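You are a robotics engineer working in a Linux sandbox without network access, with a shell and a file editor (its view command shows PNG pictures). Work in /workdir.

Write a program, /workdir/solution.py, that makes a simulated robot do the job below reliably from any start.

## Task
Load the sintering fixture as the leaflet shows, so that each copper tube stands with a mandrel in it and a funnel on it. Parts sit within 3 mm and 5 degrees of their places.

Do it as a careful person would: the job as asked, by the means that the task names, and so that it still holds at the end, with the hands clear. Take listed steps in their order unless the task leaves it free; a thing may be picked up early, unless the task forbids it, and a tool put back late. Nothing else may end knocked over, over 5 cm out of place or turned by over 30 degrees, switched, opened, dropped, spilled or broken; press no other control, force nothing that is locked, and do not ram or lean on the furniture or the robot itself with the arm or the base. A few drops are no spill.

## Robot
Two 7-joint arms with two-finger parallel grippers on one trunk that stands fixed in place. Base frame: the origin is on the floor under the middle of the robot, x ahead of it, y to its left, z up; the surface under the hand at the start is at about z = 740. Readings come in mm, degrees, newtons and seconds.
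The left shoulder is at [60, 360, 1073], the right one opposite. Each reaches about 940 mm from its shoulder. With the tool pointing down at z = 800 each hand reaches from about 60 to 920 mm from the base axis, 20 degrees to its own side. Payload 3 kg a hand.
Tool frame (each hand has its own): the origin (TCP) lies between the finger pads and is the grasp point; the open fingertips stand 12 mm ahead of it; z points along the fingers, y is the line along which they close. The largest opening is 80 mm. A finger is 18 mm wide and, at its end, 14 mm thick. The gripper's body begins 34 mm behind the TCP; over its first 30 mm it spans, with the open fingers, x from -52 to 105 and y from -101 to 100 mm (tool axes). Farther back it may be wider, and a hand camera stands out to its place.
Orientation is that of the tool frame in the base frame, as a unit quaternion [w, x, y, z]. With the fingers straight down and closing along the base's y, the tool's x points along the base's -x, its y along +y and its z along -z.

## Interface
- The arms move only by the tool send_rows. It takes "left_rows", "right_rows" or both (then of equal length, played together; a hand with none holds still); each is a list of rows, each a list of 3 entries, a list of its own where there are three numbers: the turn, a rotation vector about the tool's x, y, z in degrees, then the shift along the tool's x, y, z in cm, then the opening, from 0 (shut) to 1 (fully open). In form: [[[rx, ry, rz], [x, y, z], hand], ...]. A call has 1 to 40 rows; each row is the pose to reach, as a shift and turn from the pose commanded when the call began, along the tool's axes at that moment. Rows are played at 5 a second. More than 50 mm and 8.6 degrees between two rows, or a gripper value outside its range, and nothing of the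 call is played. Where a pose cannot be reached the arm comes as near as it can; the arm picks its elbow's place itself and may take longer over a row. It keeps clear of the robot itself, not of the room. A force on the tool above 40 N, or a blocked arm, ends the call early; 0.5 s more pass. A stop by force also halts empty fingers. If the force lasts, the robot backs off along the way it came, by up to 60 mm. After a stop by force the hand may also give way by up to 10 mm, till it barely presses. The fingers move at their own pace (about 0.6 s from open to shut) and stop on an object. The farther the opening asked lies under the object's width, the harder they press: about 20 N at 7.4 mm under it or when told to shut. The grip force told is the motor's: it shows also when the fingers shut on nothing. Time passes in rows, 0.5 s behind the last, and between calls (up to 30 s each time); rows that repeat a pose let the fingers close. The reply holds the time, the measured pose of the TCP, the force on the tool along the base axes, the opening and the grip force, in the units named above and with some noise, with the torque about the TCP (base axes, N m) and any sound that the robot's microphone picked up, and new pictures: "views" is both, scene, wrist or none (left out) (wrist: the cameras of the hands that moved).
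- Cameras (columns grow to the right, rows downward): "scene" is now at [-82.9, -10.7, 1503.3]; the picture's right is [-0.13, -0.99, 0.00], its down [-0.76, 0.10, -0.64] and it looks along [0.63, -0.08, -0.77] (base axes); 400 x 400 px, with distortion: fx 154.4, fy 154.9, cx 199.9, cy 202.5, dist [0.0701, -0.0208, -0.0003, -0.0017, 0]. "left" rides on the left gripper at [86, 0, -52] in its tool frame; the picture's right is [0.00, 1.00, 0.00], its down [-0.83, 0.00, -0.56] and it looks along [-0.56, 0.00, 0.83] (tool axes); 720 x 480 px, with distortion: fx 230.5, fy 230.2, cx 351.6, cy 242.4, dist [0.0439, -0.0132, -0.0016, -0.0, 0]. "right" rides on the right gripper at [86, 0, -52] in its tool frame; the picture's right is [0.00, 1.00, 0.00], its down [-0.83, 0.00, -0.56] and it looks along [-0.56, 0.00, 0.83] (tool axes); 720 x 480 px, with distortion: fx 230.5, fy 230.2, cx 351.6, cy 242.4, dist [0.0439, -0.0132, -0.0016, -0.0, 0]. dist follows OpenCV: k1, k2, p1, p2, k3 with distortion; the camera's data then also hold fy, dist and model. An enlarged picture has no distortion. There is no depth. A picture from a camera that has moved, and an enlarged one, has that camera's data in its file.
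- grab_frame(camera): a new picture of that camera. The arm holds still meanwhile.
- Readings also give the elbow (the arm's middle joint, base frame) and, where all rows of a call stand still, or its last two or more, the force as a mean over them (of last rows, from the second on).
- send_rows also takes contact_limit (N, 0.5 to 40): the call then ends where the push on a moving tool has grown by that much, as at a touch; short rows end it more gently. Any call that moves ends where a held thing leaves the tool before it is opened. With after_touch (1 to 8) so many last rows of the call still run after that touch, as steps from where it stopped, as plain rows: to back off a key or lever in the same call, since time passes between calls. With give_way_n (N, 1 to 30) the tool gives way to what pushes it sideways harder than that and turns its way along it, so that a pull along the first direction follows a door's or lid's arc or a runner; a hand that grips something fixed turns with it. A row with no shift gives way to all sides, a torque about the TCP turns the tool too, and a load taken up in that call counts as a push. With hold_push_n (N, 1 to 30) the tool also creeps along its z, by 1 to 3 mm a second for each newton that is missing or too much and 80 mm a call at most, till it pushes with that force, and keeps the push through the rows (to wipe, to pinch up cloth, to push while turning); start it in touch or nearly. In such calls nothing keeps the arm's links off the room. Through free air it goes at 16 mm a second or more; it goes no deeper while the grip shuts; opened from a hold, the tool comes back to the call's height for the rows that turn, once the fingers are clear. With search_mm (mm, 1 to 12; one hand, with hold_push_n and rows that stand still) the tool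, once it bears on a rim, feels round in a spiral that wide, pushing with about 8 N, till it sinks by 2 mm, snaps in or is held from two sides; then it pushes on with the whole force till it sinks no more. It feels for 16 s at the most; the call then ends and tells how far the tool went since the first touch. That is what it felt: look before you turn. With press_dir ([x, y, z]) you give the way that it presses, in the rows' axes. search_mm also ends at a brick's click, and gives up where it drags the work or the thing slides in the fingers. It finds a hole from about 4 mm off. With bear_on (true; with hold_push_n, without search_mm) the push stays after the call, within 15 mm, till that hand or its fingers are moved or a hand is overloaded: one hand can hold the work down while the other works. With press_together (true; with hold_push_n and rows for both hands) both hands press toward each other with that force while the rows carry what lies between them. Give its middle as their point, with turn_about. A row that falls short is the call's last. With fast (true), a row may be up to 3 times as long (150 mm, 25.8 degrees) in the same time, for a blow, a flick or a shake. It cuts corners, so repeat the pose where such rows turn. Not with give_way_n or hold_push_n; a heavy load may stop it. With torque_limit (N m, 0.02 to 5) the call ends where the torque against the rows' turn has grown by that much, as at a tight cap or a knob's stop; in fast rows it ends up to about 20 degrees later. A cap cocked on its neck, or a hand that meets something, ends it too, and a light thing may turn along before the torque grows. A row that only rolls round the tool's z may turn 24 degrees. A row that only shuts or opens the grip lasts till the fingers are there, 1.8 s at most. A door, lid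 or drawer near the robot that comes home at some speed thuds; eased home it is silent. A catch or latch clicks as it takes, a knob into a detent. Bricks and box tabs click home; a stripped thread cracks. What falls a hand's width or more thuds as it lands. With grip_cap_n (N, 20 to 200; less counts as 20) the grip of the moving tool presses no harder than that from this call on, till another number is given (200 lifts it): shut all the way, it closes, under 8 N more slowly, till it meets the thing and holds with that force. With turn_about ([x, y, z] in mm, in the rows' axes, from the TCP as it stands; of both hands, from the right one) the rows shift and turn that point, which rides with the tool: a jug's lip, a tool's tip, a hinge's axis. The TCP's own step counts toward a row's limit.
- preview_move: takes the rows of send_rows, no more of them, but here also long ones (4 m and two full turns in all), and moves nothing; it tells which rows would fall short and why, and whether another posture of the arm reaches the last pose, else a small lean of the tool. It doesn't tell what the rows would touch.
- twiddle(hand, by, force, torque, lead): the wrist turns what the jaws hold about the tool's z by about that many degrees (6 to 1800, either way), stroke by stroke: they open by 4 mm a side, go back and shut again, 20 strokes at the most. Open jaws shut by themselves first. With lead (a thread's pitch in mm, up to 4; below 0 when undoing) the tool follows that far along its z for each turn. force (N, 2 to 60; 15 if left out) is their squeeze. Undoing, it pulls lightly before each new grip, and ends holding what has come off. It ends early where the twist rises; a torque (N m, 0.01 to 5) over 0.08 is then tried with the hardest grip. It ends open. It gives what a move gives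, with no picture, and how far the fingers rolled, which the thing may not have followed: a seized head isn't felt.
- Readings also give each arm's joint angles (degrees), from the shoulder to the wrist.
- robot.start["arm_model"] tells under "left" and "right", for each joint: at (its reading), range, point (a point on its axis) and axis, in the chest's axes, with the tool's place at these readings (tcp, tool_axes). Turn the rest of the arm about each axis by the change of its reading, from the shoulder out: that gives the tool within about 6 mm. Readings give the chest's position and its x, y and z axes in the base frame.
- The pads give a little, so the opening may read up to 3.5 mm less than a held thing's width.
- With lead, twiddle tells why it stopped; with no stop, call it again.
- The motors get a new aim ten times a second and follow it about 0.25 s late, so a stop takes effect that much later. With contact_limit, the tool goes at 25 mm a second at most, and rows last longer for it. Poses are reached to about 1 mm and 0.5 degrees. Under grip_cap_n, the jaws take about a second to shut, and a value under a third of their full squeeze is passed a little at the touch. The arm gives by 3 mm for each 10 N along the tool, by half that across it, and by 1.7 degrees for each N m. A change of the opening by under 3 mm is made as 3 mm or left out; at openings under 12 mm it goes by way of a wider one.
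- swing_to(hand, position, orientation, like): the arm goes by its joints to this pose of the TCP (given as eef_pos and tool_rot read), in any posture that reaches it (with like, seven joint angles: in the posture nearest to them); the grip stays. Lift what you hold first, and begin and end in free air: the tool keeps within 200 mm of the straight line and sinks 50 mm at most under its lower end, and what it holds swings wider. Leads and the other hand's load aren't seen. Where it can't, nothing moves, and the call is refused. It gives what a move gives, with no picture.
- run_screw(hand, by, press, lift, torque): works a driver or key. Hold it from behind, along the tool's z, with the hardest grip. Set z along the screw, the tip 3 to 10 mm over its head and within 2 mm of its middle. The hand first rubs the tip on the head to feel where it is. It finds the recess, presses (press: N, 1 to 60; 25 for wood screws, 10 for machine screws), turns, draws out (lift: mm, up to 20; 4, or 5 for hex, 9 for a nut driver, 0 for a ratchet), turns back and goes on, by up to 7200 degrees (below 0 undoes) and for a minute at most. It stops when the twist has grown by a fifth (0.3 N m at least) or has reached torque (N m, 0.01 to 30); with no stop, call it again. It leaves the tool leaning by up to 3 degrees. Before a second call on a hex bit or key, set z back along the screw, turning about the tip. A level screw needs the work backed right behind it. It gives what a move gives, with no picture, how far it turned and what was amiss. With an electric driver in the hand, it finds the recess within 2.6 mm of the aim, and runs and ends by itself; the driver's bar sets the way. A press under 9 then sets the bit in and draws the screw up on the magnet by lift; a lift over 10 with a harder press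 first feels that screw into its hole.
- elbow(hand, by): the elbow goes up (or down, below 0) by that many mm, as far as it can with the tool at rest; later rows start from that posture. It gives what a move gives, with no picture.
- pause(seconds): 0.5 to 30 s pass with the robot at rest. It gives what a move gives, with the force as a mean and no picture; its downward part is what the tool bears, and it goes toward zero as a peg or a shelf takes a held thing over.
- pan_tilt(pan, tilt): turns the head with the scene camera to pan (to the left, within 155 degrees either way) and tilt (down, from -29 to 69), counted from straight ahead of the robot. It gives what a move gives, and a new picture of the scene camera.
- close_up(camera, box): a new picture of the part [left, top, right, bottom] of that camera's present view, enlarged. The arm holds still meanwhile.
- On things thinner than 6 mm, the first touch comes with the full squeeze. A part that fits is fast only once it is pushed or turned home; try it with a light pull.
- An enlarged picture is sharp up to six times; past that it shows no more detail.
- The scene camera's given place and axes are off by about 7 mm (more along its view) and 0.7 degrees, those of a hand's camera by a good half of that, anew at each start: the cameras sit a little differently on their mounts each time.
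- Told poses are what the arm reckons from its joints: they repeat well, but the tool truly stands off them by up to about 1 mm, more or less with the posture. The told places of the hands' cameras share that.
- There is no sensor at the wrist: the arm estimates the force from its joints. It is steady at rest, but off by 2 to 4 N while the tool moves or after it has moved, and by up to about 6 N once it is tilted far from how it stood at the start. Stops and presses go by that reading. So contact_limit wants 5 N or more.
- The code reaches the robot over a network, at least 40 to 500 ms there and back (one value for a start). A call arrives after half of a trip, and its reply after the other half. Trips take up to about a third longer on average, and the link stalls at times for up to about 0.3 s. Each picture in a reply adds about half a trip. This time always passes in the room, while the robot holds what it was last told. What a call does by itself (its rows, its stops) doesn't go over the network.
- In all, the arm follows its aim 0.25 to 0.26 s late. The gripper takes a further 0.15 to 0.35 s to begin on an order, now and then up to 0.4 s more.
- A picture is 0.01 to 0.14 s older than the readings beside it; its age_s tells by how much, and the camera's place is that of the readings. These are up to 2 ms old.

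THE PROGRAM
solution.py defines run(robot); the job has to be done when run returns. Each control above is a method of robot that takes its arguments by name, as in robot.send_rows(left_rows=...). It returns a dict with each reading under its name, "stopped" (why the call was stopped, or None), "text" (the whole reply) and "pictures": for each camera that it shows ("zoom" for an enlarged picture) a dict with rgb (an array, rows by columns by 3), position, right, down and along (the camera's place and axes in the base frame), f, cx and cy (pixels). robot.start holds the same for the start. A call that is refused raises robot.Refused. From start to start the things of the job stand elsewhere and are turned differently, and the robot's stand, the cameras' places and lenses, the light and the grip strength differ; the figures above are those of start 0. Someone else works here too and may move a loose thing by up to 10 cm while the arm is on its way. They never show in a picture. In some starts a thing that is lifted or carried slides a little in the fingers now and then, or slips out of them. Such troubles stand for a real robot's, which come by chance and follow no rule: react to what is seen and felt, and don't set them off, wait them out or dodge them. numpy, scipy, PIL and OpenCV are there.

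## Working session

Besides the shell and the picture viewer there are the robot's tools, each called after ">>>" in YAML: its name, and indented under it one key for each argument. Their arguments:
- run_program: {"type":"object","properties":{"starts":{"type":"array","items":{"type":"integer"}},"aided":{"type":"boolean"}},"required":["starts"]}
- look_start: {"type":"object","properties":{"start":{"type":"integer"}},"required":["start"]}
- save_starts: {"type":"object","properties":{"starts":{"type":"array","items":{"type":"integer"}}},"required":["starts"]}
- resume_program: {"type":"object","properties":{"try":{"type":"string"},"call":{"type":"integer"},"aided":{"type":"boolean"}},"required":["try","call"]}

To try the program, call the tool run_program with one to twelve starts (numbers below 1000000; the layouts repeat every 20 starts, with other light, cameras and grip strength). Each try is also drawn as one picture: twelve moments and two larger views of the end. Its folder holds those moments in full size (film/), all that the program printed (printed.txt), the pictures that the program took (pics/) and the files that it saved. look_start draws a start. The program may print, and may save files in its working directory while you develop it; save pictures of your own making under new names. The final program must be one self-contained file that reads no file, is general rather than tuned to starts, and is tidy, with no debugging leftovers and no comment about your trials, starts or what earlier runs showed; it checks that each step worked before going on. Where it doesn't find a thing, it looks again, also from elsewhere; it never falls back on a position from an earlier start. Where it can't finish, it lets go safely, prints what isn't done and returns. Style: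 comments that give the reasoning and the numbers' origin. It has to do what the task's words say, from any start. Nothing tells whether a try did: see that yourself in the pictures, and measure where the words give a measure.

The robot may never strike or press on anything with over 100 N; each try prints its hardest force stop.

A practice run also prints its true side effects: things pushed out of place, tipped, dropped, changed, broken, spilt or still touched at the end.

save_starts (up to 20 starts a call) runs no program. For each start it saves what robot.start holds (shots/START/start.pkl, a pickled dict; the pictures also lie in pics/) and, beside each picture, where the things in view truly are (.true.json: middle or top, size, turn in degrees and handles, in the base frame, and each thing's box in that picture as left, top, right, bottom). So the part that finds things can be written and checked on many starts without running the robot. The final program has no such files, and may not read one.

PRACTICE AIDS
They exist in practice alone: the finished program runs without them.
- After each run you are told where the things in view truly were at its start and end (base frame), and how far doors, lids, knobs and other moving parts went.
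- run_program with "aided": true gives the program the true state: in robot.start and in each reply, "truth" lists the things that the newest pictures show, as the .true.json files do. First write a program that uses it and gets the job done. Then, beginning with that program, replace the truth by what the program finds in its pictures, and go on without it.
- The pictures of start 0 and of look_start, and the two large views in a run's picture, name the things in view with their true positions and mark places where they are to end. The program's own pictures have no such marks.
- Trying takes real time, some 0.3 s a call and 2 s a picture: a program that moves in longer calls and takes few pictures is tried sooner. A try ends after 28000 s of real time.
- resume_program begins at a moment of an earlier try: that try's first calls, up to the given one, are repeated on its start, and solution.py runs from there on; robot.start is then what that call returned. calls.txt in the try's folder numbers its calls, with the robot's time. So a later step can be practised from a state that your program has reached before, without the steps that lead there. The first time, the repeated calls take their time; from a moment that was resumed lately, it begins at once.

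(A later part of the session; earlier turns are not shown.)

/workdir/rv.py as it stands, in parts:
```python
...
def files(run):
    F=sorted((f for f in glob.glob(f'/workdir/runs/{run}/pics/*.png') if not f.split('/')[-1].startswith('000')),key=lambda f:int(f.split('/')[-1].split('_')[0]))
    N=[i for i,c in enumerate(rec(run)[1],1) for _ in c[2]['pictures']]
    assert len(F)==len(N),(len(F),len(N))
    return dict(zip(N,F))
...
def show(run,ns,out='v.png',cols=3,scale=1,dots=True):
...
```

```bash
cd /workdir && cat src/e_plan.py src/z_dev.py; cat replay.py off.py rv.py an.py lg.sh ed.py
```

```text
# ------------------------------------------------------------------ the kit and the room round it

class Kind:
    """One kind of part. It is gripped `hold` above its underside, where it is `width` wide.
    Its seats lie at `xs` along the base; going down, its underside meets the fixture at
    the height `entry` and comes to rest at `rest`. Some kinds wait in a stand, in holes
    44 mm apart whose floor is `floor` above the table."""

    def __init__(self, name, shape, colour, width, hold, xs, entry, rest, stand=None, floor=0):
        self.name, self.shape, self.colour, self.width, self.hold = name, shape, colour, width, hold
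        self.xs, self.entry, self.rest, self.stand = xs, entry, rest, stand
        self.holes = [Pose((44 * (k - (len(xs) - 1) / 2), 0, floor)) for k in range(len(xs))]
        self.opening = width + 14  # 7 mm of play for each finger
        self.rise = max(shape.height + 20, 75)  # the lift that takes it over its like

    def evidence(self, views, found, among):
        """How surely a fit shows a part of this kind: its support, less if the colour is wrong."""
        core = found.pose.out(self.shape.skin * [0.5, 0.5, 0.8] + 0.1 * self.shape.height * UP)
        tint = np.concatenate([view.shows(self.colour, core, among) for view in views])
        return found.support * min(1, 0.3 + tint.sum() / max(len(tint), 1))

    def stands_at(self, views, pose, among):
        return self.evidence(views, fit_seated(views, self.shape, pose, among), among)

    def guesses(self, plan, fallen):
        """Poses that a loose part of this kind might have; on its side only if it has fallen."""
        shape = self.shape
        if shape is BAR:
            return plan.rectangles(BAR.size, black, 4)
        if shape is FUNNEL:
            sides = itertools.product(plan.blobs((8, 16, 24), blue, 6) if fallen else [], range(0, 360, 45))
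            return [upright(p) for p in plan.blobs((12, 24, 36, 48), blue, 6)] + [shape.lying(*side) for side in sides]
        # From above a rod's thickest stretch is a narrow rectangle. It may lie on a block.
        stretch = np.ptp(shape.outside[shape.outside[:, 1] == shape.radius, 0])
        return [shape.lying(pose.p + z * UP, pose.yaw + flip) for z in ((0, 29) if fallen else ())
                for pose in plan.rectangles((stretch, 2 * shape.radius, z + shape.radius), self.colour, 4)
                for flip in (0, 180)]


# In the leaflet's order. Each part is held as high as the pads allow, so that the fingers
# stay above its neighbours; the bar so low that the fingertips just miss the table.
KIT = POSTS, BARS, TUBES, MANDRELS, FUNNELS = (
    Kind("post", POST, colourless, 18, 57, POST_X, 28, 10, SHORT_STAND, 12),
    Kind("guide bar", BAR, black, 36, 13.5, (0.0,), 91, 73),
    Kind("tube", TUBE, copper, 12, 97, TUBE_X, 85, 8, LONG_STAND, 6),
    Kind("mandrel", MANDREL, colourless, 7, 120, TUBE_X, 118, 16.5, LONG_STAND, 6),
    Kind("funnel", FUNNEL, blue, 34, 46, TUBE_X, 151.5, 85))

# The hand above its fingers, as boxes in the tool frame, measured with the other hand's
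# camera: the body in three steps, the box on one side, the camera on the other, the
# camera's stalk, and the wrist.
BODY = np.array([((-23, -94, -44), (23, 94, -34)), ((-23, -102, -60), (23, 102, -44)),
                 ((-33, -105, -150), (33, 105, -60)), ((-53, -20, -90), (-22, 20, -44)),
                 ((70, -20, -86), (108, 20, -44)), ((30, -12, -105), (80, 12, -56)),
                 ((-65, -65, -270), (65, 65, -110))], float)


class Hand:
    """A hand as a shape that stands in another camera's sight."""

    def __init__(self, gap):
        self.boxes = np.vstack([finger_boxes(gap + 1), BODY])

    def hides(self, eye, points):
        if length(eye - MOUNT.p) < 50:  # its own camera's views allow for it by themselves
            return np.zeros(len(points), bool)
        return np.any([pierced(box, eye, points) for box in self.boxes], axis=0)


class Thing:
    """Something in the room; its pose is None while it isn't known."""

    def __init__(self, shape, pose=None):
        self.shape, self.pose = shape, pose

    @property
    def skin(self):
        return self.pose.out(self.shape.skin)


class Part(Thing):
    def __init__(self, kind, pose, hole=None, seat=None):
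        super().__init__(kind.shape, pose)
        self.kind = kind
        self.hole = hole  # its pose in its stand, while it waits there
        self.seat = seat  # its place along the base, once it sits there
        self.grip = None  # its pose in the tool's frame, while it is held


def distance(boxes, points):
    """The least distance of the points from the boxes."""
    if not len(points):
        return np.inf
    outside = np.maximum(np.maximum(boxes[:, :1] - points, points - boxes[:, 1:]), 0)
    return float(np.sqrt((outside ** 2).sum(-1).min()))


def near(cloud, p, radius):
    return cloud[np.hypot(*(cloud[:, :2] - p[:2]).T) < radius]


def clearance(stance, gap, cloud):
    """How far the hand is from the cloud and the table. The fingertips may come to 1 mm
    from the table, whose height is known well."""
    fingers = finger_boxes(gap)
    down = -stance.R[2]
    tips, body = (stance.p[2] - TABLE - (boxes * down).max(1).sum(1).max() for boxes in (fingers, BODY))
    return min(distance(np.vstack([fingers, BODY]), stance.into(cloud)), body, np.inf if tips > 1 else 0)


def effort(arm, stance, gap, cloud, rise):
    """The cost of working in a stance, and `rise` above it; infinite if it is out of
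    reach or too tight. What has failed once is next tried from another side."""
    strain = max(arm.strain(stance), arm.strain(stance.moved(rise * UP)))
    if strain > 0.9:
        return np.inf
    room = clearance(stance, gap, cloud)
    if room < 1.5:
        return np.inf
    askance = abs(stance.heading - bearing(stance.p - arm.shoulder))
    failures = sum(length(s.p - stance.p) < 25 and abs(s.heading - stance.heading) < 25 for s in arm.failed)
    tight = 3 * max(1 - room / 16, 0) ** 2 + 2 * max(4 - room, 0)
    return 3 * max(strain + 0.3, 0) ** 2 + tight + abs(stance.pitch) / 24 + askance / 300 + failures


def squared(grip):
    """A part's pose in the tool once the pads have centred it and squared it up."""
    axis = unit(grip.R[:, 2] * [1, 0, 1])
    return Pose(grip.p * [1, 0, 1], np.column_stack([np.cross([0, 1, 0], axis), [0, 1, 0], axis]))


class Way:
    """A way to pick a part up, and what it costs."""

    def __init__(self, cost=np.inf, arm=None, part=None, stance=None, opening=0.0):
        self.cost, self.arm, self.part, self.stance, self.opening = cost, arm, part, stance, opening

    def __lt__(self, other):
        return self.cost < other.cost


def headings(shape, pose):
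    """The headings at which the fingers close across a part."""
    pointing = course(shape, pose)
    return np.arange(0, 360, 15) if pointing is None else pointing + np.array([0, 180])


def grips(arm, part, pitch):
    """Ways to grip the part at this pitch. Beside a tall neighbour the bar may be taken
    off its middle, or with wide fingers from aside: closing slides it over."""
    shifts = grid([0, -18, 18, -32, 32], [0, -4, 4, -8, 8, -13, 13, -18, 18]) if part.kind is BARS else [(0, 0)]
    # Leaning dips a corner of the 18 mm wide fingertip.
    lowest = TABLE + 1.2 + 12 * np.cos(np.radians(pitch)) + 9 * abs(np.sin(np.radians(pitch)))
    for (along, aside), heading in itertools.product(shifts, headings(part.shape, part.pose)):
        point = part.pose.out([along, aside, part.kind.hold])
        point[2] = max(point[2], lowest)
        yield Way((along / 22) ** 2 + abs(aside) / 12, arm, part, Stance(point, arm.unwrapped(heading, point), pitch),
                  max(part.kind.opening, part.kind.width + 2 * abs(aside) + 8))


def placing_stance(part, grip, goal, heading):
    """The stance near that heading which brings the part, held so, to the goal."""
    held, wanted = (bearing(-axis[[2, 0]]) for axis in (grip.R[:, 2], goal.R[:, 2] @ Stance(goal.p, heading).R))
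    stance = Stance(goal.p, heading, wrap(held - wanted))
    if part.kind is BARS:
        stance = Stance(goal.p, heading + wrap(goal.yaw - (stance @ grip).yaw, 180), stance.pitch)
    return stance.moved(-stance.R @ grip.p)


def best_placing(arm, part, grip, goal, cloud, heading):
    """The cheapest way to set the part down, coming from that heading: (cost, stance).
    Leaning far from the camera's side would put the fingers before the camera's view of it."""
    stances = [placing_stance(part, grip, goal, arm.unwrapped(h, goal.p)) for h in headings(part.shape, goal)]
    cloud = near(cloud, goal.p, 300)
    return min(((effort(arm, s, part.kind.opening, cloud, part.kind.rise) + abs(s.heading - heading) / 400
                 if -40 < s.pitch < 70 else np.inf, s) for s in stances), key=lambda option: option[0])


def best_way(arms, part, goal, cloud):
    """The cheapest way to bring a part to a goal in one grip. A part that lies is stood up
    by leaning the hand one way to take it and the other way to set it down."""
    best, around = Way(), near(cloud, part.pose.p, 330)
    for pitch, arm in itertools.product((0, 12, -12, 24, -24, 36, -36, 48, -48), arms):
        ways = [way for way in grips(arm, part, pitch) if way.cost + abs(pitch) / 24 < best.cost]
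        for way in ways:
            way.cost += effort(arm, way.stance, way.opening, around, part.kind.rise)
        for way in sorted(ways)[:1 if course(part.shape, part.pose) is None else 3]:
            if way < best:
                grip = squared(way.stance.inverse() @ part.pose)
                way.cost += best_placing(arm, part, grip, goal, cloud, way.stance.heading)[0]
                best = min(best, way)
    return best

import pickle, os, traceback  #DEV
_LOG, _TAGS, _N = [], [], [0, 0.0]  #DEV
def log(*a, tag=None, side=None):  #DEV
    def f(x):  #DEV
        if isinstance(x, np.ndarray): return "[" + " ".join(f"{v:.1f}" for v in x) + "]"  #DEV
        return f"{x:.2f}" if isinstance(x, (float, np.floating)) else str(x)  #DEV
    _LOG.append(f"{_N[0]:3d} {_N[1]:5.0f} " + " ".join(f(x) for x in a))  #DEV
    if tag: _TAGS.append(dict(line=_LOG[-1], n=tag[0].lens.get("n"), arm=tag[0].arm.name, gap=tag[0].gap, mount=(tag[0].arm.mount.p, tag[0].arm.mount.R), bias=tag[0].arm.bias, tone=tag[0].arm.table_tone, pose=(tag[1].pose.p, tag[1].pose.R), uv=np.vstack([t.uv for t in tag[1].traces])))  #DEV
    if side: _TAGS[-1]["side"] = dict(n=side.lens.get("n"), arm=side.arm.name, gap=side.gap, mount=(side.arm.mount.p, side.arm.mount.R), bias=side.arm.bias, tone=side.arm.table_tone, told=(side.told.p, side.told.R), uv=tag[1].traces[-1].uv); _TAGS[-1]["uv"] = tag[1].traces[1].uv  #DEV
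class _Rec:  #DEV
    def __init__(s, r): s.r, s.start, s.Refused, s.calls = r, r.start, r.Refused, []  #DEV
    def __getattr__(s, name):  #DEV
        def call(**k):  #DEV
            rep = getattr(s.r, name)(**k); _N[0] += 1; _N[1] = rep.get("clock", _N[1])  #DEV
            for p in (rep.get("pictures") or {}).values(): p["n"] = _N[0]  #DEV
            s.calls.append((name, k, {**rep, "pictures": {c: {a: b for a, b in p.items() if a != "rgb"} for c, p in (rep.get("pictures") or {}).items()}}))  #DEV
            return rep  #DEV
        return call  #DEV
_run = run  #DEV
def run(robot):  #DEV
    rec = _Rec(robot)  #DEV
    try: _run(rec)  #DEV
    except Exception: print(traceback.format_exc()[-900:])  #DEV
    open("log.txt", "w").write("\n".join(_LOG) + "\n"); pickle.dump((rec.start, rec.calls, _TAGS), open("rec.pkl", "wb"))  #DEV
MODE = "MODE_NONE"  #DEV
_RNG = np.random.default_rng()  #DEV
def inject_grip(arm, part):  #DEV
    if "SLIDE" not in MODE: return lambda g: g  #DEV
    most = {POSTS: 13, BARS: 5, TUBES: 20, MANDRELS: 21, FUNNELS: 10}[part.kind]  #DEV
    up, swing = _RNG.uniform(0.15, 1) * most, _RNG.choice([0, 0, 1]) * _RNG.uniform(-6, 6)  #DEV
    before = arm.stance  #DEV
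    after = Stance(before.p + up * UP, before.heading, before.pitch + swing); arm.go(after, pace=8)  #DEV
    def off(g):  #DEV
        log("  inject", up, swing, g.p, turn_of(g.R)); return squared(before.inverse() @ after @ g)  #DEV
    return off  #DEV
_DROPPED = set()  #DEV
def inject_drop(job, arm, part, goal):  #DEV
    if "DROP" not in MODE or part.kind.name[0] not in MODE or part.kind in _DROPPED or (part.kind.stand and _RNG.random() < 0.4 and job.waiting(part.kind)): return  #DEV
    _DROPPED.add(part.kind); s = arm.stance  #DEV
    if _RNG.random() < 0.65: arm.go(Stance(s.p + 5 * circle(12)[_RNG.integers(12)], s.heading, s.pitch + _RNG.uniform(-6, 6)))  #DEV
    else: job.travel(arm, s.at(s.p + _RNG.uniform(0.3, 0.6) * (goal.p - s.p) * [1, 1, 0] + 60 * UP))  #DEV
    log("DROP", part.kind.name, arm.tool.p, arm.tool.p - s.p); arm.grip(part.kind.width + 8); arm.grip(0); raise Slipped  #DEV
"""Replays a recording against the current code, as long as the calls agree in kind."""
import rv,sys,time,core,numpy as np
class End(Exception): pass
class Robot:
    Refused=KeyError
    def __init__(s,run,upto): s.run=run; s.start,s.calls,_=rv.rec(run); s.i=0; s.upto=upto
    def __getattr__(s,name):
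        def call(**k):
            if s.i>=min(s.upto,len(s.calls)) or s.calls[s.i][0]!=name: raise End
            r=s.calls[s.i][2]; s.i+=1; core._N[0]=s.i
            return {**r,'pictures':{c:{**p,'n':s.i,'rgb':rv.pic(s.run,s.i)[:,:,::-1].copy()} for c,p in r['pictures'].items()}}
        return call
def job(run,upto=999):
    core._LOG.clear(); core._TAGS.clear(); j=core.Job(Robot(run,upto))
    try: j.work()
    except End: pass
    except core.GiveUp as e: print(e)
    return j
if __name__=='__main__':
    import resource
    for run in sys.argv[2:]:
        t=time.time(); job(run,int(sys.argv[1])); print(run,round(time.time()-t),'s',resource.getrusage(0).ru_maxrss//1024,'MB'); print('\n'.join(core._LOG))
"""Offline views from recorded runs."""
import rv,glob,os,cv2,numpy as np
from core import *
np.set_printoptions(precision=2,suppress=True,linewidth=200)
class A: pass
def view(run,tag):
    a=A(); a.name=tag['arm']; a.gap=tag['gap']; a.mount=Pose(*tag['mount']); a.bias=tag['bias']; a.table_tone=tag['tone']
    p=dict(list(rv.rec(run)[1][tag['n']-1][2]['pictures'].values())[0]); p['rgb']=rv.pic(run,tag['n'])[:,:,::-1].copy()
    return View(p,a)
def tags(run):
    """Tags with the kind being handled and an episode number."""
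    lines=open(f'/workdir/runs/{run}/log.txt').read().split('\n'); kind={}; k=None; e=0
    for l in lines:
        if ' pick ' in l: k=[x for x in KIT if ' pick '+x.name in l][0]; e+=1
        kind[l]=(k,e)
    return [dict(t,kind=kind[t['line']][0],ep=kind[t['line']][1],what=t['line'][10:].split()[0],P=Pose(*t['pose'])) for t in rv.rec(run)[2]]
def runs(pat): return sorted(os.path.basename(os.path.dirname(f)) for f in glob.glob(f'/workdir/runs/{pat}/rec.pkl'))
def draw(v,items,scale=1,crop=None,r=.75):
    im=cv2.resize(v.lens['rgb'][:,:,::-1],None,fx=scale,fy=scale,interpolation=cv2.INTER_CUBIC)
    for k,(shape,pose) in enumerate(items):
        for u in Trace(v,shape,pose,ALONE).uv: cv2.circle(im,tuple(np.rint(((u+.5)*scale-.5)*16).astype(int).tolist()),int(16*r),[(0,0,255),(0,255,0),(255,0,255)][k%3],-1,cv2.LINE_AA,4)
    if crop is not None:
        c,h=crop; im=cv2.getRectSubPix(im,(2*h,2*h),tuple(((c+.5)*scale-.5).tolist()))
    return im
def sheet(ims,cols,out='v.png'):
    ims=list(ims)
    while len(ims)%cols: ims.append(ims[0]*0)
    cv2.imwrite(out,np.vstack([np.hstack(ims[i:i+cols]) for i in range(0,len(ims),cols)]))
import sys,pickle,glob,cv2,numpy as np
import functools
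@functools.lru_cache(None)
def rec(run): return pickle.load(open(f'/workdir/runs/{run}/rec.pkl','rb'))
import functools
@functools.lru_cache(None)
def files(run):
    F=sorted((f for f in glob.glob(f'/workdir/runs/{run}/pics/*.png') if not f.split('/')[-1].startswith('000')),key=lambda f:int(f.split('/')[-1].split('_')[0]))
    N=[i for i,c in enumerate(rec(run)[1],1) for _ in c[2]['pictures']]
    assert len(F)==len(N),(len(F),len(N))
    return dict(zip(N,F))
def pic(run,n): return cv2.imread(files(run)[n])
def show(run,ns,out='v.png',cols=3,scale=1,dots=True):
    T=rec(run)[2]; ims=[]
    for n in ns:
        im=cv2.resize(pic(run,n)[:480,:720],None,fx=scale,fy=scale,interpolation=cv2.INTER_CUBIC); im=cv2.copyMakeBorder(im,0,int(480*scale)-im.shape[0],0,int(720*scale)-im.shape[1],0)
        for k,t in enumerate([t for t in T if t['n']==n]):
            if dots:
                for u in t['uv']: cv2.circle(im,tuple(np.rint(((u+.5)*scale-.5)*16).astype(int).tolist()),12,[(0,0,255),(0,255,0),(255,0,255)][k%3],-1,cv2.LINE_AA,4)
            cv2.putText(im,t['line'][:80],(3,14+14*k),0,.42,(0,255,255))
        ims.append(im)
    while len(ims)%cols: ims.append(ims[0]*0)
    cv2.imwrite(out,np.vstack([np.hstack(ims[i:i+cols]) for i in range(0,len(ims),cols)]))
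def calls(run,a,b):
    for i,(name,k,r) in enumerate(rec(run)[1],1):
        if a<=i<=b and name=='send_rows':
            h='left' if 'left_rows' in k else 'right'
            print(i,h,len(k[h+'_rows']),np.round(k[h+'_rows'][-1][1],1),k.get('contact_limit'),r[h+'_eef_pos'],r[h+'_wrist_force'],r[h+'_finger_gap'],r[h+'_joint angles'],(r['stopped'] or '')[:160])
if __name__=='__main__':
    if sys.argv[2]=='c': calls(sys.argv[1],int(sys.argv[3]),int(sys.argv[4]))
    else: show(sys.argv[1],[int(a) for a in sys.argv[2:]],cols=2 if len(sys.argv)<=6 else 3)
"""Noteworthy log lines of runs."""
import sys,glob,re,numpy as np
for f in sorted(glob.glob(f'/workdir/runs/{sys.argv[1]}*/log.txt')):
    L=open(f).read().split('\n')[:-1]; print('==',f.split('/')[-2], L[-1].split()[:2]); kind=''; lows={}; prev=''; picked=False
    for l in L:
        w=l[10:].split(); v=[np.array(m.split(),float) for m in re.findall(r'\[([-\d. ]+)\]',l)]; bad=False
        if w[0]=='pick': kind=w[1]; picked=True; bad=float(l.split('[')[0].split()[-1])>4.5
        if w[0] in('SLIPPED','DRIFT','STOP','shift','DROP'): bad=True
        if w[0] in('found','stand') and picked and not l[10:].startswith('  '): bad=True
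        if w[0]=='hand':
            bad=w[1]=='SLID'; lows.setdefault('hand',[]).append(max(float(x) for x in re.findall(r'\] (\d\.\d\d)',l))); lows.setdefault('side',[]).append(v[-1][-1]/100)
        if w[0]=='down': bad=not -2<float(w[1])<2.5
        if w[0]=='check': bad=prev=='check'
        if w[0]=='put': bad=prev in('down','hand','put','tube')
        if w[0]=='swing': bad=np.linalg.norm(v[0])>3
        if w[0] in('sight','steady','check','last'): lows.setdefault(w[0],[]).append(float(w[-1]))
        if w[0] in('sight','steady'): bad=np.linalg.norm(v[0])>(4 if w[0]=='sight' else 2.5) or float(w[-1])<.45
        if w[0]=='seat': lows.setdefault('seat',[]).append(float(w[-1]))
        if bad: print(' ',kind[:4],l[:4],l[10:125].strip())
        if w[0] not in('swing','DRIFT'): prev=w[0]
    print('  min',' '.join(f'{k} {min(x):.2f}' for k,x in lows.items()))
#!/bin/sh
# lg.sh run from to
grep -v "stand?\|loose?\|still?\| cal \|DRIFT\| seat \|  stand \|tube top\|  last" runs/$1/log.txt | awk -v a=${2:-0} -v b=${3:-9999} '$1>=a && $1<=b' | awk '{$2=""; print}' | cut -c1-120
def sub(f,a,b):
    f='/workdir/src/'+f; s=open(f).read(); assert s.count(a)==1,(f,a,s.count(a)); open(f,'w').write(s.replace(a,b))
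def between(f,a,b,new):
    f='/workdir/src/'+f; s=open(f).read(); assert s.count(a)==1,(f,a,s.count(a)); i=s.index(a); j=s.index(b,i); open(f,'w').write(s[:i]+new+s[j:])
```

```bash
cd /workdir && sed -n 1,330p src/f_job.py
```

```text
# ------------------------------------------------------------------ the job

class Slipped(Exception):
    """The part has left the fingers."""


class Bench:
    """What is known of the table, and how to learn it from views."""

    # From the clamped base to the table's near edge, its ends, and the cartons at its back.
    FRONT, SIDES, BACK = 270, 650, 280

    def __init__(self):
        self.base, self.leaflet = Thing(BASE), Thing(LEAFLET)
        self.stands = {kind: Thing(kind.stand) for kind in (TUBES, MANDRELS, POSTS)}
        self.parts = []      # those that rest at known places
        self.lost_at = None  # where something has just gone missing
        self.doubted = []    # places where a closer look found nothing

    def things(self, *without):
        return [t for t in (self.base, self.leaflet, *self.stands.values(), *self.parts) if t.pose and t not in without]

    def others(self, *without):
        return Group([(t.shape, t.pose) for t in self.things(*without)])

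    def cloud(self, *without):
        """Surface points of everything known. The cartons count as a wall."""
        clamps = [self.base.pose.out(CLAMP.skin + [x, 0, 0]) for x in (-128, 128)]
        wall = grid([self.base.pose.p[0] + self.BACK], spaced(-700, 700, 15), TABLE + spaced(0, 120, 15))
        return np.vstack([t.skin for t in self.things(*without)] + clamps + [wall])

    def vacant(self, point, *without):
        """Whether a point is over the table and in no known thing."""
        dx, dy, _ = point - self.base.pose.p
        on_table = -self.FRONT < dx < self.BACK and abs(dy) < self.SIDES
        return on_table and not self.others(*without).hides(point + 3 * UP, point[None])[0]

    def loose(self, kind):
        return [p for p in self.parts if p.kind is kind and p.seat is None]

    def waiting(self, kind):
        return [p for p in self.loose(kind) if p.hole]

    def seated(self):
        return [p for p in self.parts if p.seat is not None]

    def empty_seats(self, kind):
        return [x for x in kind.xs if not any(p.kind is kind and p.seat == x for p in self.parts)]

    def missing(self, kind):
        return len(self.empty_seats(kind)) - len(self.loose(kind))

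    def seat_pose(self, kind, x, base=None):
        return (base or self.base.pose) @ Pose((x, 0, kind.rest))

    def fixture(self):
        return Group([(BASE, Pose())] + [(p.shape, Pose((p.seat, 0, p.kind.rest))) for p in self.seated()])

    def filled_stand(self, kind):
        return Group([(kind.stand, Pose())] + [(p.shape, p.hole) for p in self.waiting(kind)])

    def place_stand(self, kind, pose):
        self.stands[kind].pose = pose
        for part in self.waiting(kind):
            if pose:
                part.pose = pose @ part.hole
            else:
                self.forget(part)

    def forget(self, part):
        self.parts.remove(part)
        self.lost_at = middle(part.shape, part.pose)

    def free_spot(self, part):
        """An empty place on the table before the base, handy for both arms."""
        cloud = self.cloud(part)[::3, :2]
        shifts = grid(np.arange(55 - self.FRONT, -90, 20), np.arange(-440, 440, 20), [0])
        spots = [self.base.pose.moved(shift) for shift in shifts if self.base.pose.p[0] + shift[0] > 400]
        outline = grid([-1, -0.5, 0, 0.5, 1], [0], [0]) * (100 if part.kind is BARS else part.shape.height / 3)

        def merit(spot):
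            space = np.linalg.norm(spot.out(outline)[:, None, :2] - cloud, axis=-1).min()
            return min(space, 115) - 0.08 * length(spot.p - [520, 0.4 * part.pose.p[1], TABLE])

        return max(spots, key=merit)

    # The limits below lie between the supports of true fits, 0.4 to 0.9 by how near the
    # view is, and the 0.1 to 0.25 that an outline gets from clutter by chance.

    def find_stand(self, kind, plan):
        """Finds a kind's stand and which of its holes are filled. Two stands look alike, so
        it has to hold what is expected, but for one part that may have fallen."""
        stand, best = self.stands[kind], 0.45
        among = self.others(stand, *self.waiting(kind))
        expected = self.missing(kind) + len(self.waiting(kind))
        guesses = [g for g in plan.rectangles(kind.stand.size, steel, 8) if self.vacant(g.p + 15 * UP, stand, *self.waiting(kind))]
        for guess in guesses[:5] + [stand.pose] * bool(stand.pose):
            views = best_views(plan.views, guess)
            found = fit_resting(views, kind.stand, guess, 8, 8, 5, among)
            around = Group(among.members + [(kind.stand, found.pose)])
            signs = np.array([kind.stands_at(views, found.pose @ hole, around) for hole in kind.holes])
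            log("  stand?", kind.name, found.pose.p, found.support, signs * 100)  #DEV
            if found.support > 0.3 and (signs > 0.3).sum() >= expected - 1 and found.support + signs.mean() > best:
                best, stand.pose = found.support + signs.mean(), found.pose
                self.parts = [p for p in self.parts if p not in self.waiting(kind)]
                self.parts += [Part(kind, found.pose @ hole, hole) for hole, sign in zip(kind.holes, signs) if sign > 0.3]
        log("stand", kind.name, best, stand.pose and stand.pose.p, len(self.waiting(kind)))  #DEV

    def find_loose(self, kind, plan, fallen):
        """Finds parts that are in no stand: in a seat, if one has fallen, or on the table."""
        for x in self.empty_seats(kind) if fallen else []:
            seat = self.seat_pose(kind, x)
            if self.missing(kind) > 0 and kind.stands_at(best_views(plan.views, seat), seat, self.others()) > 0.45:
                self.parts.append(Part(kind, seat, seat=x))
        options, among = [], self.others()
        for guess in [g for g in kind.guesses(plan, fallen) if self.missing(kind) > 0 and self.vacant(middle(kind.shape, g))]:
            views = best_views(plan.views, guess)
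            found = fit_resting(views, kind.shape, guess, 10, 8, 5 if kind is not FUNNELS else 25, among)
            doubts = sum(length(place - middle(kind.shape, found.pose)) < 25 for place in self.doubted)
            options.append((kind.evidence(views, found, among) - 0.15 * doubts, found.pose))
            log("  loose?", kind.name, middle(kind.shape, found.pose), found.pose.tilt, course(kind.shape, found.pose), found.support, options[-1][0], tag=(views[0], found))  #DEV
        for evidence, pose in sorted(options, key=lambda option: -option[0]):
            sure = evidence > (0.45 if kind.colour is colourless else 0.25)
            if sure and self.missing(kind) > 0 and self.vacant(middle(kind.shape, pose)):
                self.parts.append(Part(kind, pose))
                log("found", kind.name, middle(kind.shape, pose), pose.tilt, evidence)  #DEV

    def find(self, views, fallen):
        """Looks in wide views for whatever isn't known."""
        plan = Plan(views)
        if not self.leaflet.pose:
            found = find_leaflet(views, self.base.pose)
            log("leaflet", found.pose.p, found.pose.yaw, found.support)  #DEV
            self.leaflet.pose = found.pose if found.support > 0.4 else None
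        for kind in (TUBES, MANDRELS, POSTS, BARS, FUNNELS):
            if kind.stand and self.missing(kind) > 0:
                self.find_stand(kind, plan)
            if self.missing(kind) > 0:
                self.find_loose(kind, plan, fallen)

    def complete(self):
        return bool(self.leaflet.pose) and all(self.missing(kind) <= 0 for kind in KIT)

    def unchanged(self, view):
        """Forgets the loose things that a wide view shows to be gone; tells if there are none."""

        def gone(shape, pose, *members):
            found = fit([view], shape, pose, (0,) * 6, (2, 2, 0.5, 0, 0, 1), among=self.others(*members))
            if found.seen > 0.6 and view.scale(pose.p) > 0.6: log("  still?", pose.p, found.seen, view.scale(pose.p), found.support)  #DEV
            return found.seen > 0.6 and view.scale(pose.p) > 0.6 and found.support < 0.25

        for kind, stand in self.stands.items():
            if self.waiting(kind) and gone(self.filled_stand(kind), stand.pose, stand, *self.waiting(kind)):
                self.place_stand(kind, None)
        for part in self.loose(BARS) + self.loose(FUNNELS):
            if gone(part.shape, part.pose, part):
                self.forget(part)
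        return self.lost_at is None


class Job(Bench):
    TOUCH = 7.0   # over the 2 to 4 N by which a moving arm misjudges its force
    HIGH = 930.0  # here the fingertips pass 35 mm over the mandrels, the tallest parts

    def __init__(self, robot):
        super().__init__()
        self.arms = [Arm(robot, "left"), Arm(robot, "right")]
        self.busy = None  # the arm that is over the table; the other is parked

    # ---- moving

    def park(self, arm):
        """The fingers open wide, out of the camera's sight."""
        if arm.stance is not arm.rest:
            with contextlib.suppress(FellShort):
                arm.go(arm.stance.level(max(arm.stance.p[2], 1040)), arm.ready)
            arm.opening = 80
            arm.swing(arm.rest)

    def use(self, arm):
        self.busy = arm
        self.park(self.other(arm))
        if arm.stance is arm.rest:
            arm.swing(arm.ready)

    def other(self, arm):
        return self.arms[arm is self.arms[0]]

    def room(self, arm, stances, cloud):
        """The least clearance of the hand and its load along a path; little if it is hard to reach."""
        least = np.inf
        for start, end in zip(stances, stances[1:]):
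            angle = abs(end.heading - start.heading) + abs(end.pitch - start.pitch)
            for share in spaced(0, 1, 1 / (1 + length(end.p - start.p) / 20 + angle / 10)):
                stance = start.towards(end, share)
                close = near(cloud, stance.p, 260)
                least = min(least, clearance(stance, max(arm.gap, arm.opening), close), max(5, 25 + 50 * (1.1 - arm.strain(stance))))
                if arm.part:
                    skin, load = arm.part.shape.skin, stance @ arm.part.grip
                    for sag in (0, 15):  # a load can slide down in the fingers unnoticed
                        least = min(least, distance(np.array([[skin.min(0), skin.max(0)]]), load.into(close + sag * UP)))
        return least

    def travel(self, arm, goal, again=True):
        """Up, across and down; no higher than leaves 20 mm all round."""
        if arm.wound or not again:
            arm.swing(arm.ready)
        start, cloud, paths = arm.stance, self.cloud(), []
        lowest = max(start.p[2], goal.p[2])
        for z, detour in grid(np.arange(lowest, max(lowest + 1, 1110), 12), [0, 130]):
            path = [start.level(z), start.towards(goal, 0.5).level(z).moved([-detour, 0, 0]), goal.level(z)]
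            if not detour or z > lowest + 70:
                paths.append((self.room(arm, path, cloud[cloud[:, 2] > z - 220]), path))
                if paths[-1][0] > 20:
                    break
        path = max(paths, key=lambda option: option[0])[1]
        try:
            if not self.move(arm, *path, goal, pace=35 if arm.part else 45):
                raise GiveUp("something unseen is in the hand's way")
        except FellShort:
            if not again:
                raise
            self.travel(arm, goal, again=False)

    def move(self, arm, *stances, **how):
        arrived = arm.go(*stances, **how)
        if arm.part and not arm.holds():
            raise Slipped
        return arrived

    def look_over(self, point, height, swing, box=None):
        """A view down on a place, or from as near it as a hand can come."""
        cloud, options = near(self.cloud(), point, 600), []
        for arm, back, up in itertools.product(self.arms, (0, 60, 120, 200, 300), (0, 60)):
            reach = unit((point - arm.shoulder) * [1, 1, 0])
            stance = Stance([*(point - back * reach)[:2], height + up], bearing(reach) + swing)
            options.append((effort(arm, stance, 80, cloud, 0) + (back + up) / 100 + (arm is not self.busy), arm, stance))
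        cost, arm, stance = min(options, key=lambda option: option[0])
        if cost < np.inf:
            self.use(arm)
            self.travel(arm, stance)
        return self.busy.look(box, most=3)

    # ---- finding things

    def find_base(self):
        """Finds the base in a wide view of each hand, and calibrates both cameras on it."""
        for x, y, z in ((470, 230, 1090), (400, 190, 1110), (500, 280, 1060)):
            for arm in self.arms:
                arm.go(arm.stance.level(max(z, arm.stance.p[2])), Stance([x, y * arm.side - 25, z], 0))
            views = [arm.look() for arm in self.arms]
            for view in views:
                view.arm.table_tone = table_tone(view)
            guesses = [pose for view in views for pose in Plan([view]).rectangles(BASE.size, black, 5)]
            fits = [[fit_resting([view], BASE, pose, 15, 15, 4) for view in views] for pose in guesses]
            found = max(max(fits, key=lambda pair: sum(f.support for f in pair)), key=lambda f: f.support)
            log("base", found.pose.p, found.support, sorted(round(sum(f.support for f in p), 2) for p in fits)[::-1][:5])  #DEV
            if found.support < 0.5:
                continue
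            poses = [self.calibrate(arm, found.pose, views) for arm in self.arms]
            if all(poses):
                # Each arm is off by a mm or so in its own way; both are brought to one base.
                centre = np.mean([pose.p for pose in poses], axis=0)
                self.base.pose = upright([*centre[:2], TABLE], 90 + np.mean([wrap(pose.yaw - 90, 180) for pose in poses]))
                for arm, pose in zip(self.arms, poses):
                    arm.bias = self.base.pose.p - pose.p
                    arm.shift_world(arm.bias)
                    log("cal", arm.name, (MOUNT.inverse() @ arm.mount).p, arm.bias, self.base.pose.p, self.base.pose.yaw)  #DEV
                return views
        raise GiveUp("the fixture's base wasn't found")

    def calibrate(self, arm, base, wide):
        """Views the base under six turns of the tool, from above all parts and well short
        of the leaflet. Some wide views are added to `wide` on the way."""
        corners = base.out(grid([-130, 130], [-45, 45], [0, 30]))
        self.use(arm)
        reach = (base.p - arm.shoulder) * [1, 1, 0]
        point = base.p - unit(reach) * max(100, length(reach) - 640)
        views = []
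        for yaw, pitch, z in ((15, 0, 1070), (0, 20, 960), (55, 0, 960), (0, -22, 960), (-75, 0, 960), (-20, 0, 1030)):
            arm.go(Stance([*point[:2], z], bearing(reach) + yaw * arm.side, pitch))
            views.append(arm.look(corners))
            if yaw not in (0, 15):
                wide.append(arm.look())
        arm.go(Stance([480, 330 * arm.side - 25, 1090], 0))
        wide.append(arm.look())
        return calibrate(arm, views, base)

    def survey(self, fallen=True):
        """Searches for what is missing: close round the place where it was lost, then more
        widely, then over the whole table from above the leaflet's height."""
        rounds = [(grid([470, 700], [-380, -20, 340], [TABLE]), 1060), (grid([420, 620], [-450, -200, 120, 350], [TABLE]), 1060)]
        if self.lost_at is not None:
            rounds = [(self.lost_at + 60 * circle(3), self.HIGH), (self.lost_at + 190 * circle(4), self.HIGH + 60)] + rounds
        self.lost_at = None
        for places, height in rounds:
            if not self.complete():
                places = sorted(places, key=lambda place: place[1])
                self.find([self.look_over(place, height, 25 * (k % 3 - 1)) for k, place in enumerate(places)], fallen)

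    # ---- picking

    def sight(self, arm, part):
        """Measures a part from just above it; forgets its place if it isn't there."""
        kind = part.kind
        if part.hole:
            members = self.stands[kind], *self.waiting(kind)
            view = arm.look(np.vstack([thing.skin for thing in members]))
            found = fit_resting([view], self.filled_stand(kind), members[0].pose, 12, 12, 5, self.others(*members))
            log("  stand", found.pose.p - members[0].pose.p, found.support, tag=(view, found))  #DEV
            self.place_stand(kind, found.pose if found.support > 0.4 else None)
            if part in self.parts:  # in its hole it may lean a little
                found = fit([view], part.shape, part.pose, (0, 0, 0, 1.5, 1.5, 0), (0.4, 0.4, 0.3, 1, 1, 0), among=self.others(part))
                log("  sight", found.pose.out(kind.hold * UP) - part.pose.out(kind.hold * UP), kind.evidence([view], found, self.others(part)), tag=(view, found))  #DEV
                part.pose = found.pose
                if kind.evidence([view], found, self.others(part)) < 0.3:
                    self.forget(part)
        else:
            view, among, poses = arm.look(part.skin, most=2.5), self.others(part), [part.pose]
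            if part.pose.tilt > 20:  # which end is which shows only from near
                poses.append(part.pose.nudged(np.array([0, 0, 0, 0, 0, 180]), upright(middle(part.shape, part.pose))))
            found = max((fit_resting([view], part.shape, pose, 15, 15, 6, among) for pose in poses), key=lambda f: f.merit)
            log("  sight", found.pose.p - part.pose.p, found.pose.tilt, found.support, kind.evidence([view], found, among), tag=(view, found))  #DEV
            if kind.evidence([view], found, among) > 0.42:
                part.pose = found.pose
            else:
                self.doubted.append(middle(part.shape, part.pose))
                self.forget(part)
        return part in self.parts
```

```bash
cd /workdir && sed -n 330,600p src/f_job.py
```

```text
        return part in self.parts

    def steady(self, arm, part):
        """Measures the part between the open fingers. From here only its width tells how
        far off a rod in its hole is, and badly; that is kept from the look from above."""
        view, among = arm.look(part.skin), self.others(part)
        if part.hole:
            found = fit([view], part.shape, part.pose, (0, 3, 1.5, 0, 0, 0), (0.3, 2, 1, 1, 0, 0),
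                        upright(part.pose.p, arm.stance.heading), among)
        else:
            found = fit_resting([view], part.shape, part.pose, 4, 4, 2, among)
        log("  steady", found.pose.p - part.pose.p, found.pose.tilt, found.support, tag=(view, found))  #DEV
        if found.support > 0.35:
            part.pose = found.pose
        return found.support > 0.35

    def pick(self, way):
        """Takes hold of the part and draws it up; tells whether it has it."""
        arm, part, planned = way.arm, way.part, way.part.pose

        def stance():
            """The planned stance, carried along with what the looks have found since."""
            pointing = course(part.shape, planned)
            swing = 0 if pointing is None else wrap(course(part.shape, part.pose) - pointing)
            held_at = [pose.out(part.kind.hold * UP) for pose in (planned, part.pose)]
            shift = held_at[1] + turn([0, 0, swing]) @ (way.stance.p - held_at[0]) - way.stance.p
            return Stance(way.stance.p + shift * [1, 1, way.stance.p[2] > TABLE + 20], way.stance.heading + swing, way.stance.pitch)

        log("pick", part.kind.name, arm.name, way.cost, way.stance.p, way.stance.heading, way.stance.pitch, way.opening)  #DEV
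        self.use(arm)
        arm.opening = way.opening
        above = part.skin[:, 2].max() + 45
        self.travel(arm, way.stance.level(max(above, self.HIGH)))
        if not self.unchanged(arm.look()):
            return False
        arm.go(way.stance.level(above))
        if not self.sight(arm, part) or length(stance().p - way.stance.p) > 6:
            return False
        arm.go(stance().level(above - 25))
        if any(arm.go(stance(), pace=4, touch=self.TOUCH) for _ in range(2)) and self.steady(arm, part):
            if length(stance().p - arm.tool.p) > 1.5:
                arm.go(stance(), pace=2.5, touch=self.TOUCH)
            off = inject_grip(arm, part)  #DEV
            arm.grip(0)
            arm.part, part.grip = part, squared(arm.tool.inverse() @ part.pose)
            part.grip = off(part.grip)  #DEV
            log("  grip", arm.gap, part.grip.p, arm.force)  #DEV
            if arm.holds():
                self.parts.remove(part)
                self.move(arm, arm.stance.moved(45 * UP), pace=12)  # slowly out of the 24 mm deep hole
                return True
        arm.failed.append(way.stance)
        self.release(arm, way.opening, above)
        return False

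    def release(self, arm, opening, height):
        arm.part = None
        arm.grip(opening)
        arm.go(arm.stance.level(max(height, arm.stance.p[2])), pace=20)

    # ---- placing

    def sight_base(self, own, side, among):
        """The base's pose as the working arm sees it from here, or None; and the other
        hand's view, shifted by the mm or two that it needs to agree."""
        seen = fit(own, self.fixture(), self.base.pose, (0,) * 6, (1, 1, 0.3, 0, 0, 0.15), among=among)
        afar = fit([side], self.fixture(), seen.pose, (0, 5, 5, 0, 0, 0), (0.5, 3, 3, 0, 0, 0),
                   side.camera @ Pose(R=turn([0, -90, 0])), among)
        log("  seat", seen.pose.p - self.base.pose.p, seen.support, afar.pose.p - seen.pose.p, afar.support, tag=(own[-1], seen))  #DEV
        if afar.support > 0.3:
            side = side.as_from(side.told.moved(seen.pose.p - afar.pose.p))
        return seen.pose if seen.support > 0.3 else None, side

    def sight_seat(self, views, kind, x, base, among):
        """A mandrel or a funnel has to meet the top of its tube, which has a mm of play."""
        seat = self.seat_pose(kind, x, base)
        if kind in (MANDRELS, FUNNELS):
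            tube = self.seat_pose(TUBES, x, base)
            others = self.others(*(p for p in self.seated() if p.kind is TUBES and p.seat == x))
            found = fit(views, TUBE, tube, (0,) * 6, (0.2, 0.2, 0.2, 0.5, 0.5, 0), among=Group(others.members + among.members))
            lean = found.pose.out(TUBE.height * UP) - tube.out(TUBE.height * UP)
            log("  tube top", lean, found.support, tag=(views[1], found))  #DEV
            if found.support > 0.4:
                seat = seat.moved(0.7 * lean * [1, 1, 0])
        return seat

    def lower(self, arm, stance, drop):
        """Lowers the load till it touches, and tells how far short of the stance that was.
        The arm stops a quarter of a second late, so it creeps. A stop where there is
        nothing to touch may be its own error: then it goes on once more."""
        self.move(arm, stance.moved((drop + 30) * UP), stance.moved((drop + 7) * UP))
        short = np.inf
        for _ in range(3):
            self.move(arm, stance.moved(-7 * UP), pace=2.5, touch=self.TOUCH)
            before, short = short, arm.tool.p[2] - stance.p[2]
            log("  down", short, arm.tool.p - stance.p, arm.force)  #DEV
            if short < 2.5 or abs(short - drop) < 4 or before - short < 1.5:
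                break
        return short

    def put(self, arm, goal, x, swing):
        """Brings the load to rest in its seat at `x`, or else on the table; tells whether
        it is there. `swing` is how far it may have turned in the fingers."""
        part, kind = arm.part, arm.part.kind
        drop = 0 if x is None else kind.entry - kind.rest
        cost, stance = best_placing(arm, part, part.grip, goal, self.cloud(), arm.stance.heading)
        log(" put", x, cost, stance.heading, stance.pitch)  #DEV
        if cost == np.inf:
            return False
        # Two looks, both higher than a load can slide. The bar hides the fixture from the
        # camera, so that is looked at from beside it.
        hover, own = stance.moved([-65 if kind is BARS and drop else 0, 0, drop]), []
        for height in (55, 30):
            self.travel(arm, hover.moved(height * UP))
            load = (arm.tool @ part.grip).out(part.shape.skin)
            box = np.vstack([load, load - 25 * UP, goal.out(grid([-55, 55], [-35, 35], [drop]))])
            own.append(arm.look(box))
        side = self.other(arm).look(box)
        hand = (Hand(arm.gap), own[-1].tool)
        carried = Group([hand] + [(part.shape, view.tool @ part.grip) for view in own])
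        base, side = self.sight_base(own, side, carried)
        grip, found = fit_held(own, side, part.shape, part.grip, swing, Group([hand]))
        if found.support > 0.4 and (base or x is None):
            part.grip = grip
            if x is not None:
                goal = self.sight_seat([*own, side], kind, x, base, carried)
            stance = placing_stance(part, grip, goal, stance.heading)
            # Under 8 mm short it is well into its hole, and slides the rest by itself.
            if -5 < self.lower(arm, stance, drop) < 8:
                return True
            self.move(arm, stance.at(arm.stance.p).level(stance.p[2] + drop + 30), pace=8)
        arm.failed.append(stance)
        return False

    def check(self, part):
        """Looks whether a part sits in its seat, if in doubt from more sides. One that is
        stuck too high counts as loose again; one that isn't there as lost."""
        views, among = [], self.others(part)
        for swing in (None, -35, 35):
            views.append(self.busy.look(part.skin, most=3) if swing is None
                         else self.look_over(part.pose.p - [50, 0, 0], self.HIGH, swing, part.skin))
            found = fit(views, part.shape, part.pose, (2, 2, 12, 0, 0, 0), (1, 1, 6, 0.8, 0.8, 0.5), among=among)
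            there = part.kind.evidence(views, found, among) > 0.4
            log("  check", found.pose.p - part.pose.p, found.pose.tilt, found.support, part.kind.evidence(views, found, among), tag=(views[-1], found))  #DEV
            if there and length(middle(part.shape, found.pose) - middle(part.shape, part.pose)) < 3 and found.pose.tilt < 5:
                return
        part.seat = None
        if there:
            part.pose = found.pose
        else:
            self.forget(part)

    # ---- the steps

    def carry(self, way, goal, x=None):
        """One go at bringing a part to its seat at `x`, or to a place on the table. If it
        won't go in, it is put back where it came from, to be gripped afresh."""
        arm, part, kind = way.arm, way.part, way.part.kind
        try:
            if not self.pick(way):
                return
            inject_drop(self, arm, part, goal)  #DEV
            if any(self.put(arm, goal, x, swing) for swing in (8, 20, 35, 35)):
                part = Part(kind, goal, seat=x)
            else:
                back = placing_stance(part, part.grip, part.pose, way.stance.heading)
                self.travel(arm, back.moved(55 * UP))
                self.lower(arm, back, 25)
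        except Slipped:
            place = (arm.tool @ part.grip).p
            log("SLIPPED", arm.tool.p, arm.tool.p - way.stance.p, arm.gap, [l for l in arm.said.split("\n") if "sound" in l or "heard" in l or "thud" in l])  #DEV
            if x is None or length((place - goal.p)[:2]) > 5:
                self.release(arm, kind.opening, self.HIGH)
                self.lost_at = place
                return
            part = Part(kind, goal, seat=x)
        self.parts.append(part)
        self.release(arm, kind.opening, part.skin[:, 2].max() + 40)
        if part.seat is not None:
            self.check(part)

    def shift(self, part, limit=np.inf):
        """Moves a part that is hard to get at to a free spot, if that costs less than the
        limit. One that lies is turned sideways, where the hand can lean over it."""
        spot = self.free_spot(part)
        goals = [spot] if part.pose.tilt < 20 else [part.shape.lying(spot.p, pointing) for pointing in (90, -90)]
        way, goal = min(((best_way(self.arms, part, g, self.cloud(part)), g) for g in goals), key=lambda option: option[0])
        log("shift", part.kind.name, way.cost, limit, goal.p)  #DEV
        if way.cost < limit:
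            self.carry(way, goal)
        return way.cost < limit

    def clear_the_way(self, kind):
        """The bar or a funnel may stand so near the base that the hand couldn't get at it
        once the fixture has grown. Such a part is moved first."""
        grown = [self.seat_pose(k, x).out(k.shape.skin) for k in KIT[:KIT.index(kind)] for x in k.xs]
        for _ in range(len(kind.xs) + 3):
            if self.lost_at is not None:
                self.survey()
            close = [part for part in self.loose(kind) if length(part.pose.p - self.base.pose.p) < 230]
            later = [best_way(self.arms, p, self.seat_pose(kind, 0), np.vstack([self.cloud(p), *grown])).cost for p in close]
            if not any(cost > 3 and self.shift(part, cost - 1) for part, cost in zip(close, later)):
                return

    def install(self, kind):
        """Fills the seats of one kind, the most awkward seat first, each with the handiest
        part, or with the part that is stuck in it."""
        for _ in range(len(kind.xs) + 8):
            if not self.empty_seats(kind):
                return
            if self.lost_at is not None or not self.loose(kind):
                self.survey()
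            if self.empty_seats(kind) and not self.loose(kind):
                raise GiveUp(f"a {kind.name} can't be found")
            ways = []
            for x in self.empty_seats(kind):
                seat = self.seat_pose(kind, x)
                stuck = [p for p in self.loose(kind) if length((p.pose.p - seat.p)[:2]) < 8]
                way = min(best_way(self.arms, p, seat, self.cloud(p)) for p in stuck or self.loose(kind))
                ways += [(way, seat, x)] * bool(way.part)
            if ways:
                self.carry(*max(ways, key=lambda option: option[0]))
            elif self.empty_seats(kind) and not any(self.shift(p) for p in self.loose(kind) if not p.hole):
                raise GiveUp(f"the hand can't get at a {kind.name}")
        if self.empty_seats(kind):
            raise GiveUp(f"a {kind.name} won't go into its place")

    def inspect(self):
        """A last look at the funnels. They ride on everything else, so they would show it
        if anything had been knocked since it was checked."""
        funnels = [part for part in self.seated() if part.kind is FUNNELS]
        self.busy.opening = 80
        view = self.look_over(self.base.pose.p - [110, 0, 0], self.HIGH + 20, 0, np.vstack([part.skin for part in funnels]))
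        for part in funnels:
            log("  last", FUNNELS.stands_at([view], part.pose, self.others(part)))  #DEV
            if FUNNELS.stands_at([view], part.pose, self.others(part)) < 0.4:
                self.check(part)

    def work(self):
        self.find(self.find_base(), fallen=False)
        self.survey(fallen=False)
        if not all(thing.pose for thing in (self.leaflet, *self.stands.values())):
            raise GiveUp("the leaflet or a stand wasn't found, so the hands can't go down safely")
        for kind in (BARS, FUNNELS):
            self.clear_the_way(kind)
        for kind in KIT:
            self.install(kind)
        self.inspect()
        self.install(FUNNELS)

    def withdraw(self):
        """Sets down what a hand still holds, on whatever is under it, and parks both."""
        for arm in self.arms:
            if arm.part:
                arm.go(arm.stance.level(TABLE + 15), pace=4, touch=self.TOUCH)
                self.release(arm, arm.part.kind.opening, self.HIGH)
            self.park(arm)


def run(robot):
    job = Job(robot)
    try:
        job.work()
        print("The fixture is loaded.")
    except (GiveUp, robot.Refused) as reason:
        undone = [f"{len(job.empty_seats(kind))} x {kind.name}" for kind in KIT if job.empty_seats(kind)]
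        print(f"Not finished: {reason}. Not put in: {', '.join(undone) or 'nothing'}.")
    job.withdraw()
```

```bash
cd /workdir && ls runs | tail -30; nproc; free -g; ls runs/019_start31 | head; ls start0/pics
```

```text
011_start8
011_start9
012_start0
012_start12
012_start15
012_start2
012_start3
012_start9
013_start13
013_start17
013_start19
013_start4
013_start6
014_start0
015_start12
015_start13
015_start15
015_start19
015_start9
016_start12
017_start12
018_start21
018_start25
018_start27
018_start28
018_start30
019_start31
019_start34
019_start36
019_start38
2
               total        used        free      shared  buff/cache   available
Mem:               3           0           3           0           0           3
Swap:              0           0           0
calls.txt
film
film.png
log.txt
pics
printed.txt
rec.pkl
solution.py
000_left.json
000_left.png
000_right.json
000_right.png
000_scene.json
000_scene.png
```

View /workdir/start0/pics/000_scene.png

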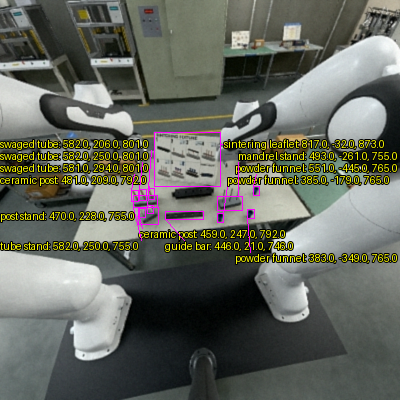

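```bash
cd /workdir && sh lg.sh 019_start31 55 200 | head -40; python -c "
import rv
F=rv.files('019_start31'); print([n for n in F if n>55])
rv.show('019_start31',[n for n in F if n>=66][:6],cols=3,scale=0.75,dots=False)"
```

```text
55  sight [0.1 0.1 0.2] 0.78
58  steady [0.0 0.2 0.1] 0.22 0.75
59  grip 17.00 [11.8 -0.0 57.0] [1.5 -1.5 3.0]
61  DROP post [593.3 270.6 855.5] [2.6 4.0 0.5]
63  SLIPPED [593.3 270.7 855.5] [3.9 5.0 46.7] 0.00 []
71  stand post 1.17 [580.3 245.4 740.0] 1
79  stand post 1.13 [579.9 245.7 740.1] 1
79  found post [910.0 -457.2 778.4] 89.89 0.48
79  pick post left 1.84 [570.3 225.9 809.1] -150.00 12.00 32
83  sight [0.2 0.1 0.3] 0.75
86  steady [0.1 0.4 0.1] 0.15 0.74
87  grip 17.60 [12.3 -0.0 55.6] [-0.7 -0.6 -0.9]
88  put -95.00 0.84 -90.00 12.23
93  hand [0.8 -0.5 -0.1] 0.69 [0.8 -0.5 -0.1] 0.69 [71.9 69.2 62.8]
95  down 0.65 [0.4 -0.2 0.6] [-1.8 0.6 0.3]
98  check [-0.1 0.9 1.3] 0.29 0.81 0.81
98  shift post inf inf [445.5 -321.0 749.0]
101  swing left [0.0 0.4 -0.3]
[58, 67, 69, 71, 73, 75, 77, 79, 81, 83, 86, 90, 92, 93, 98]
```

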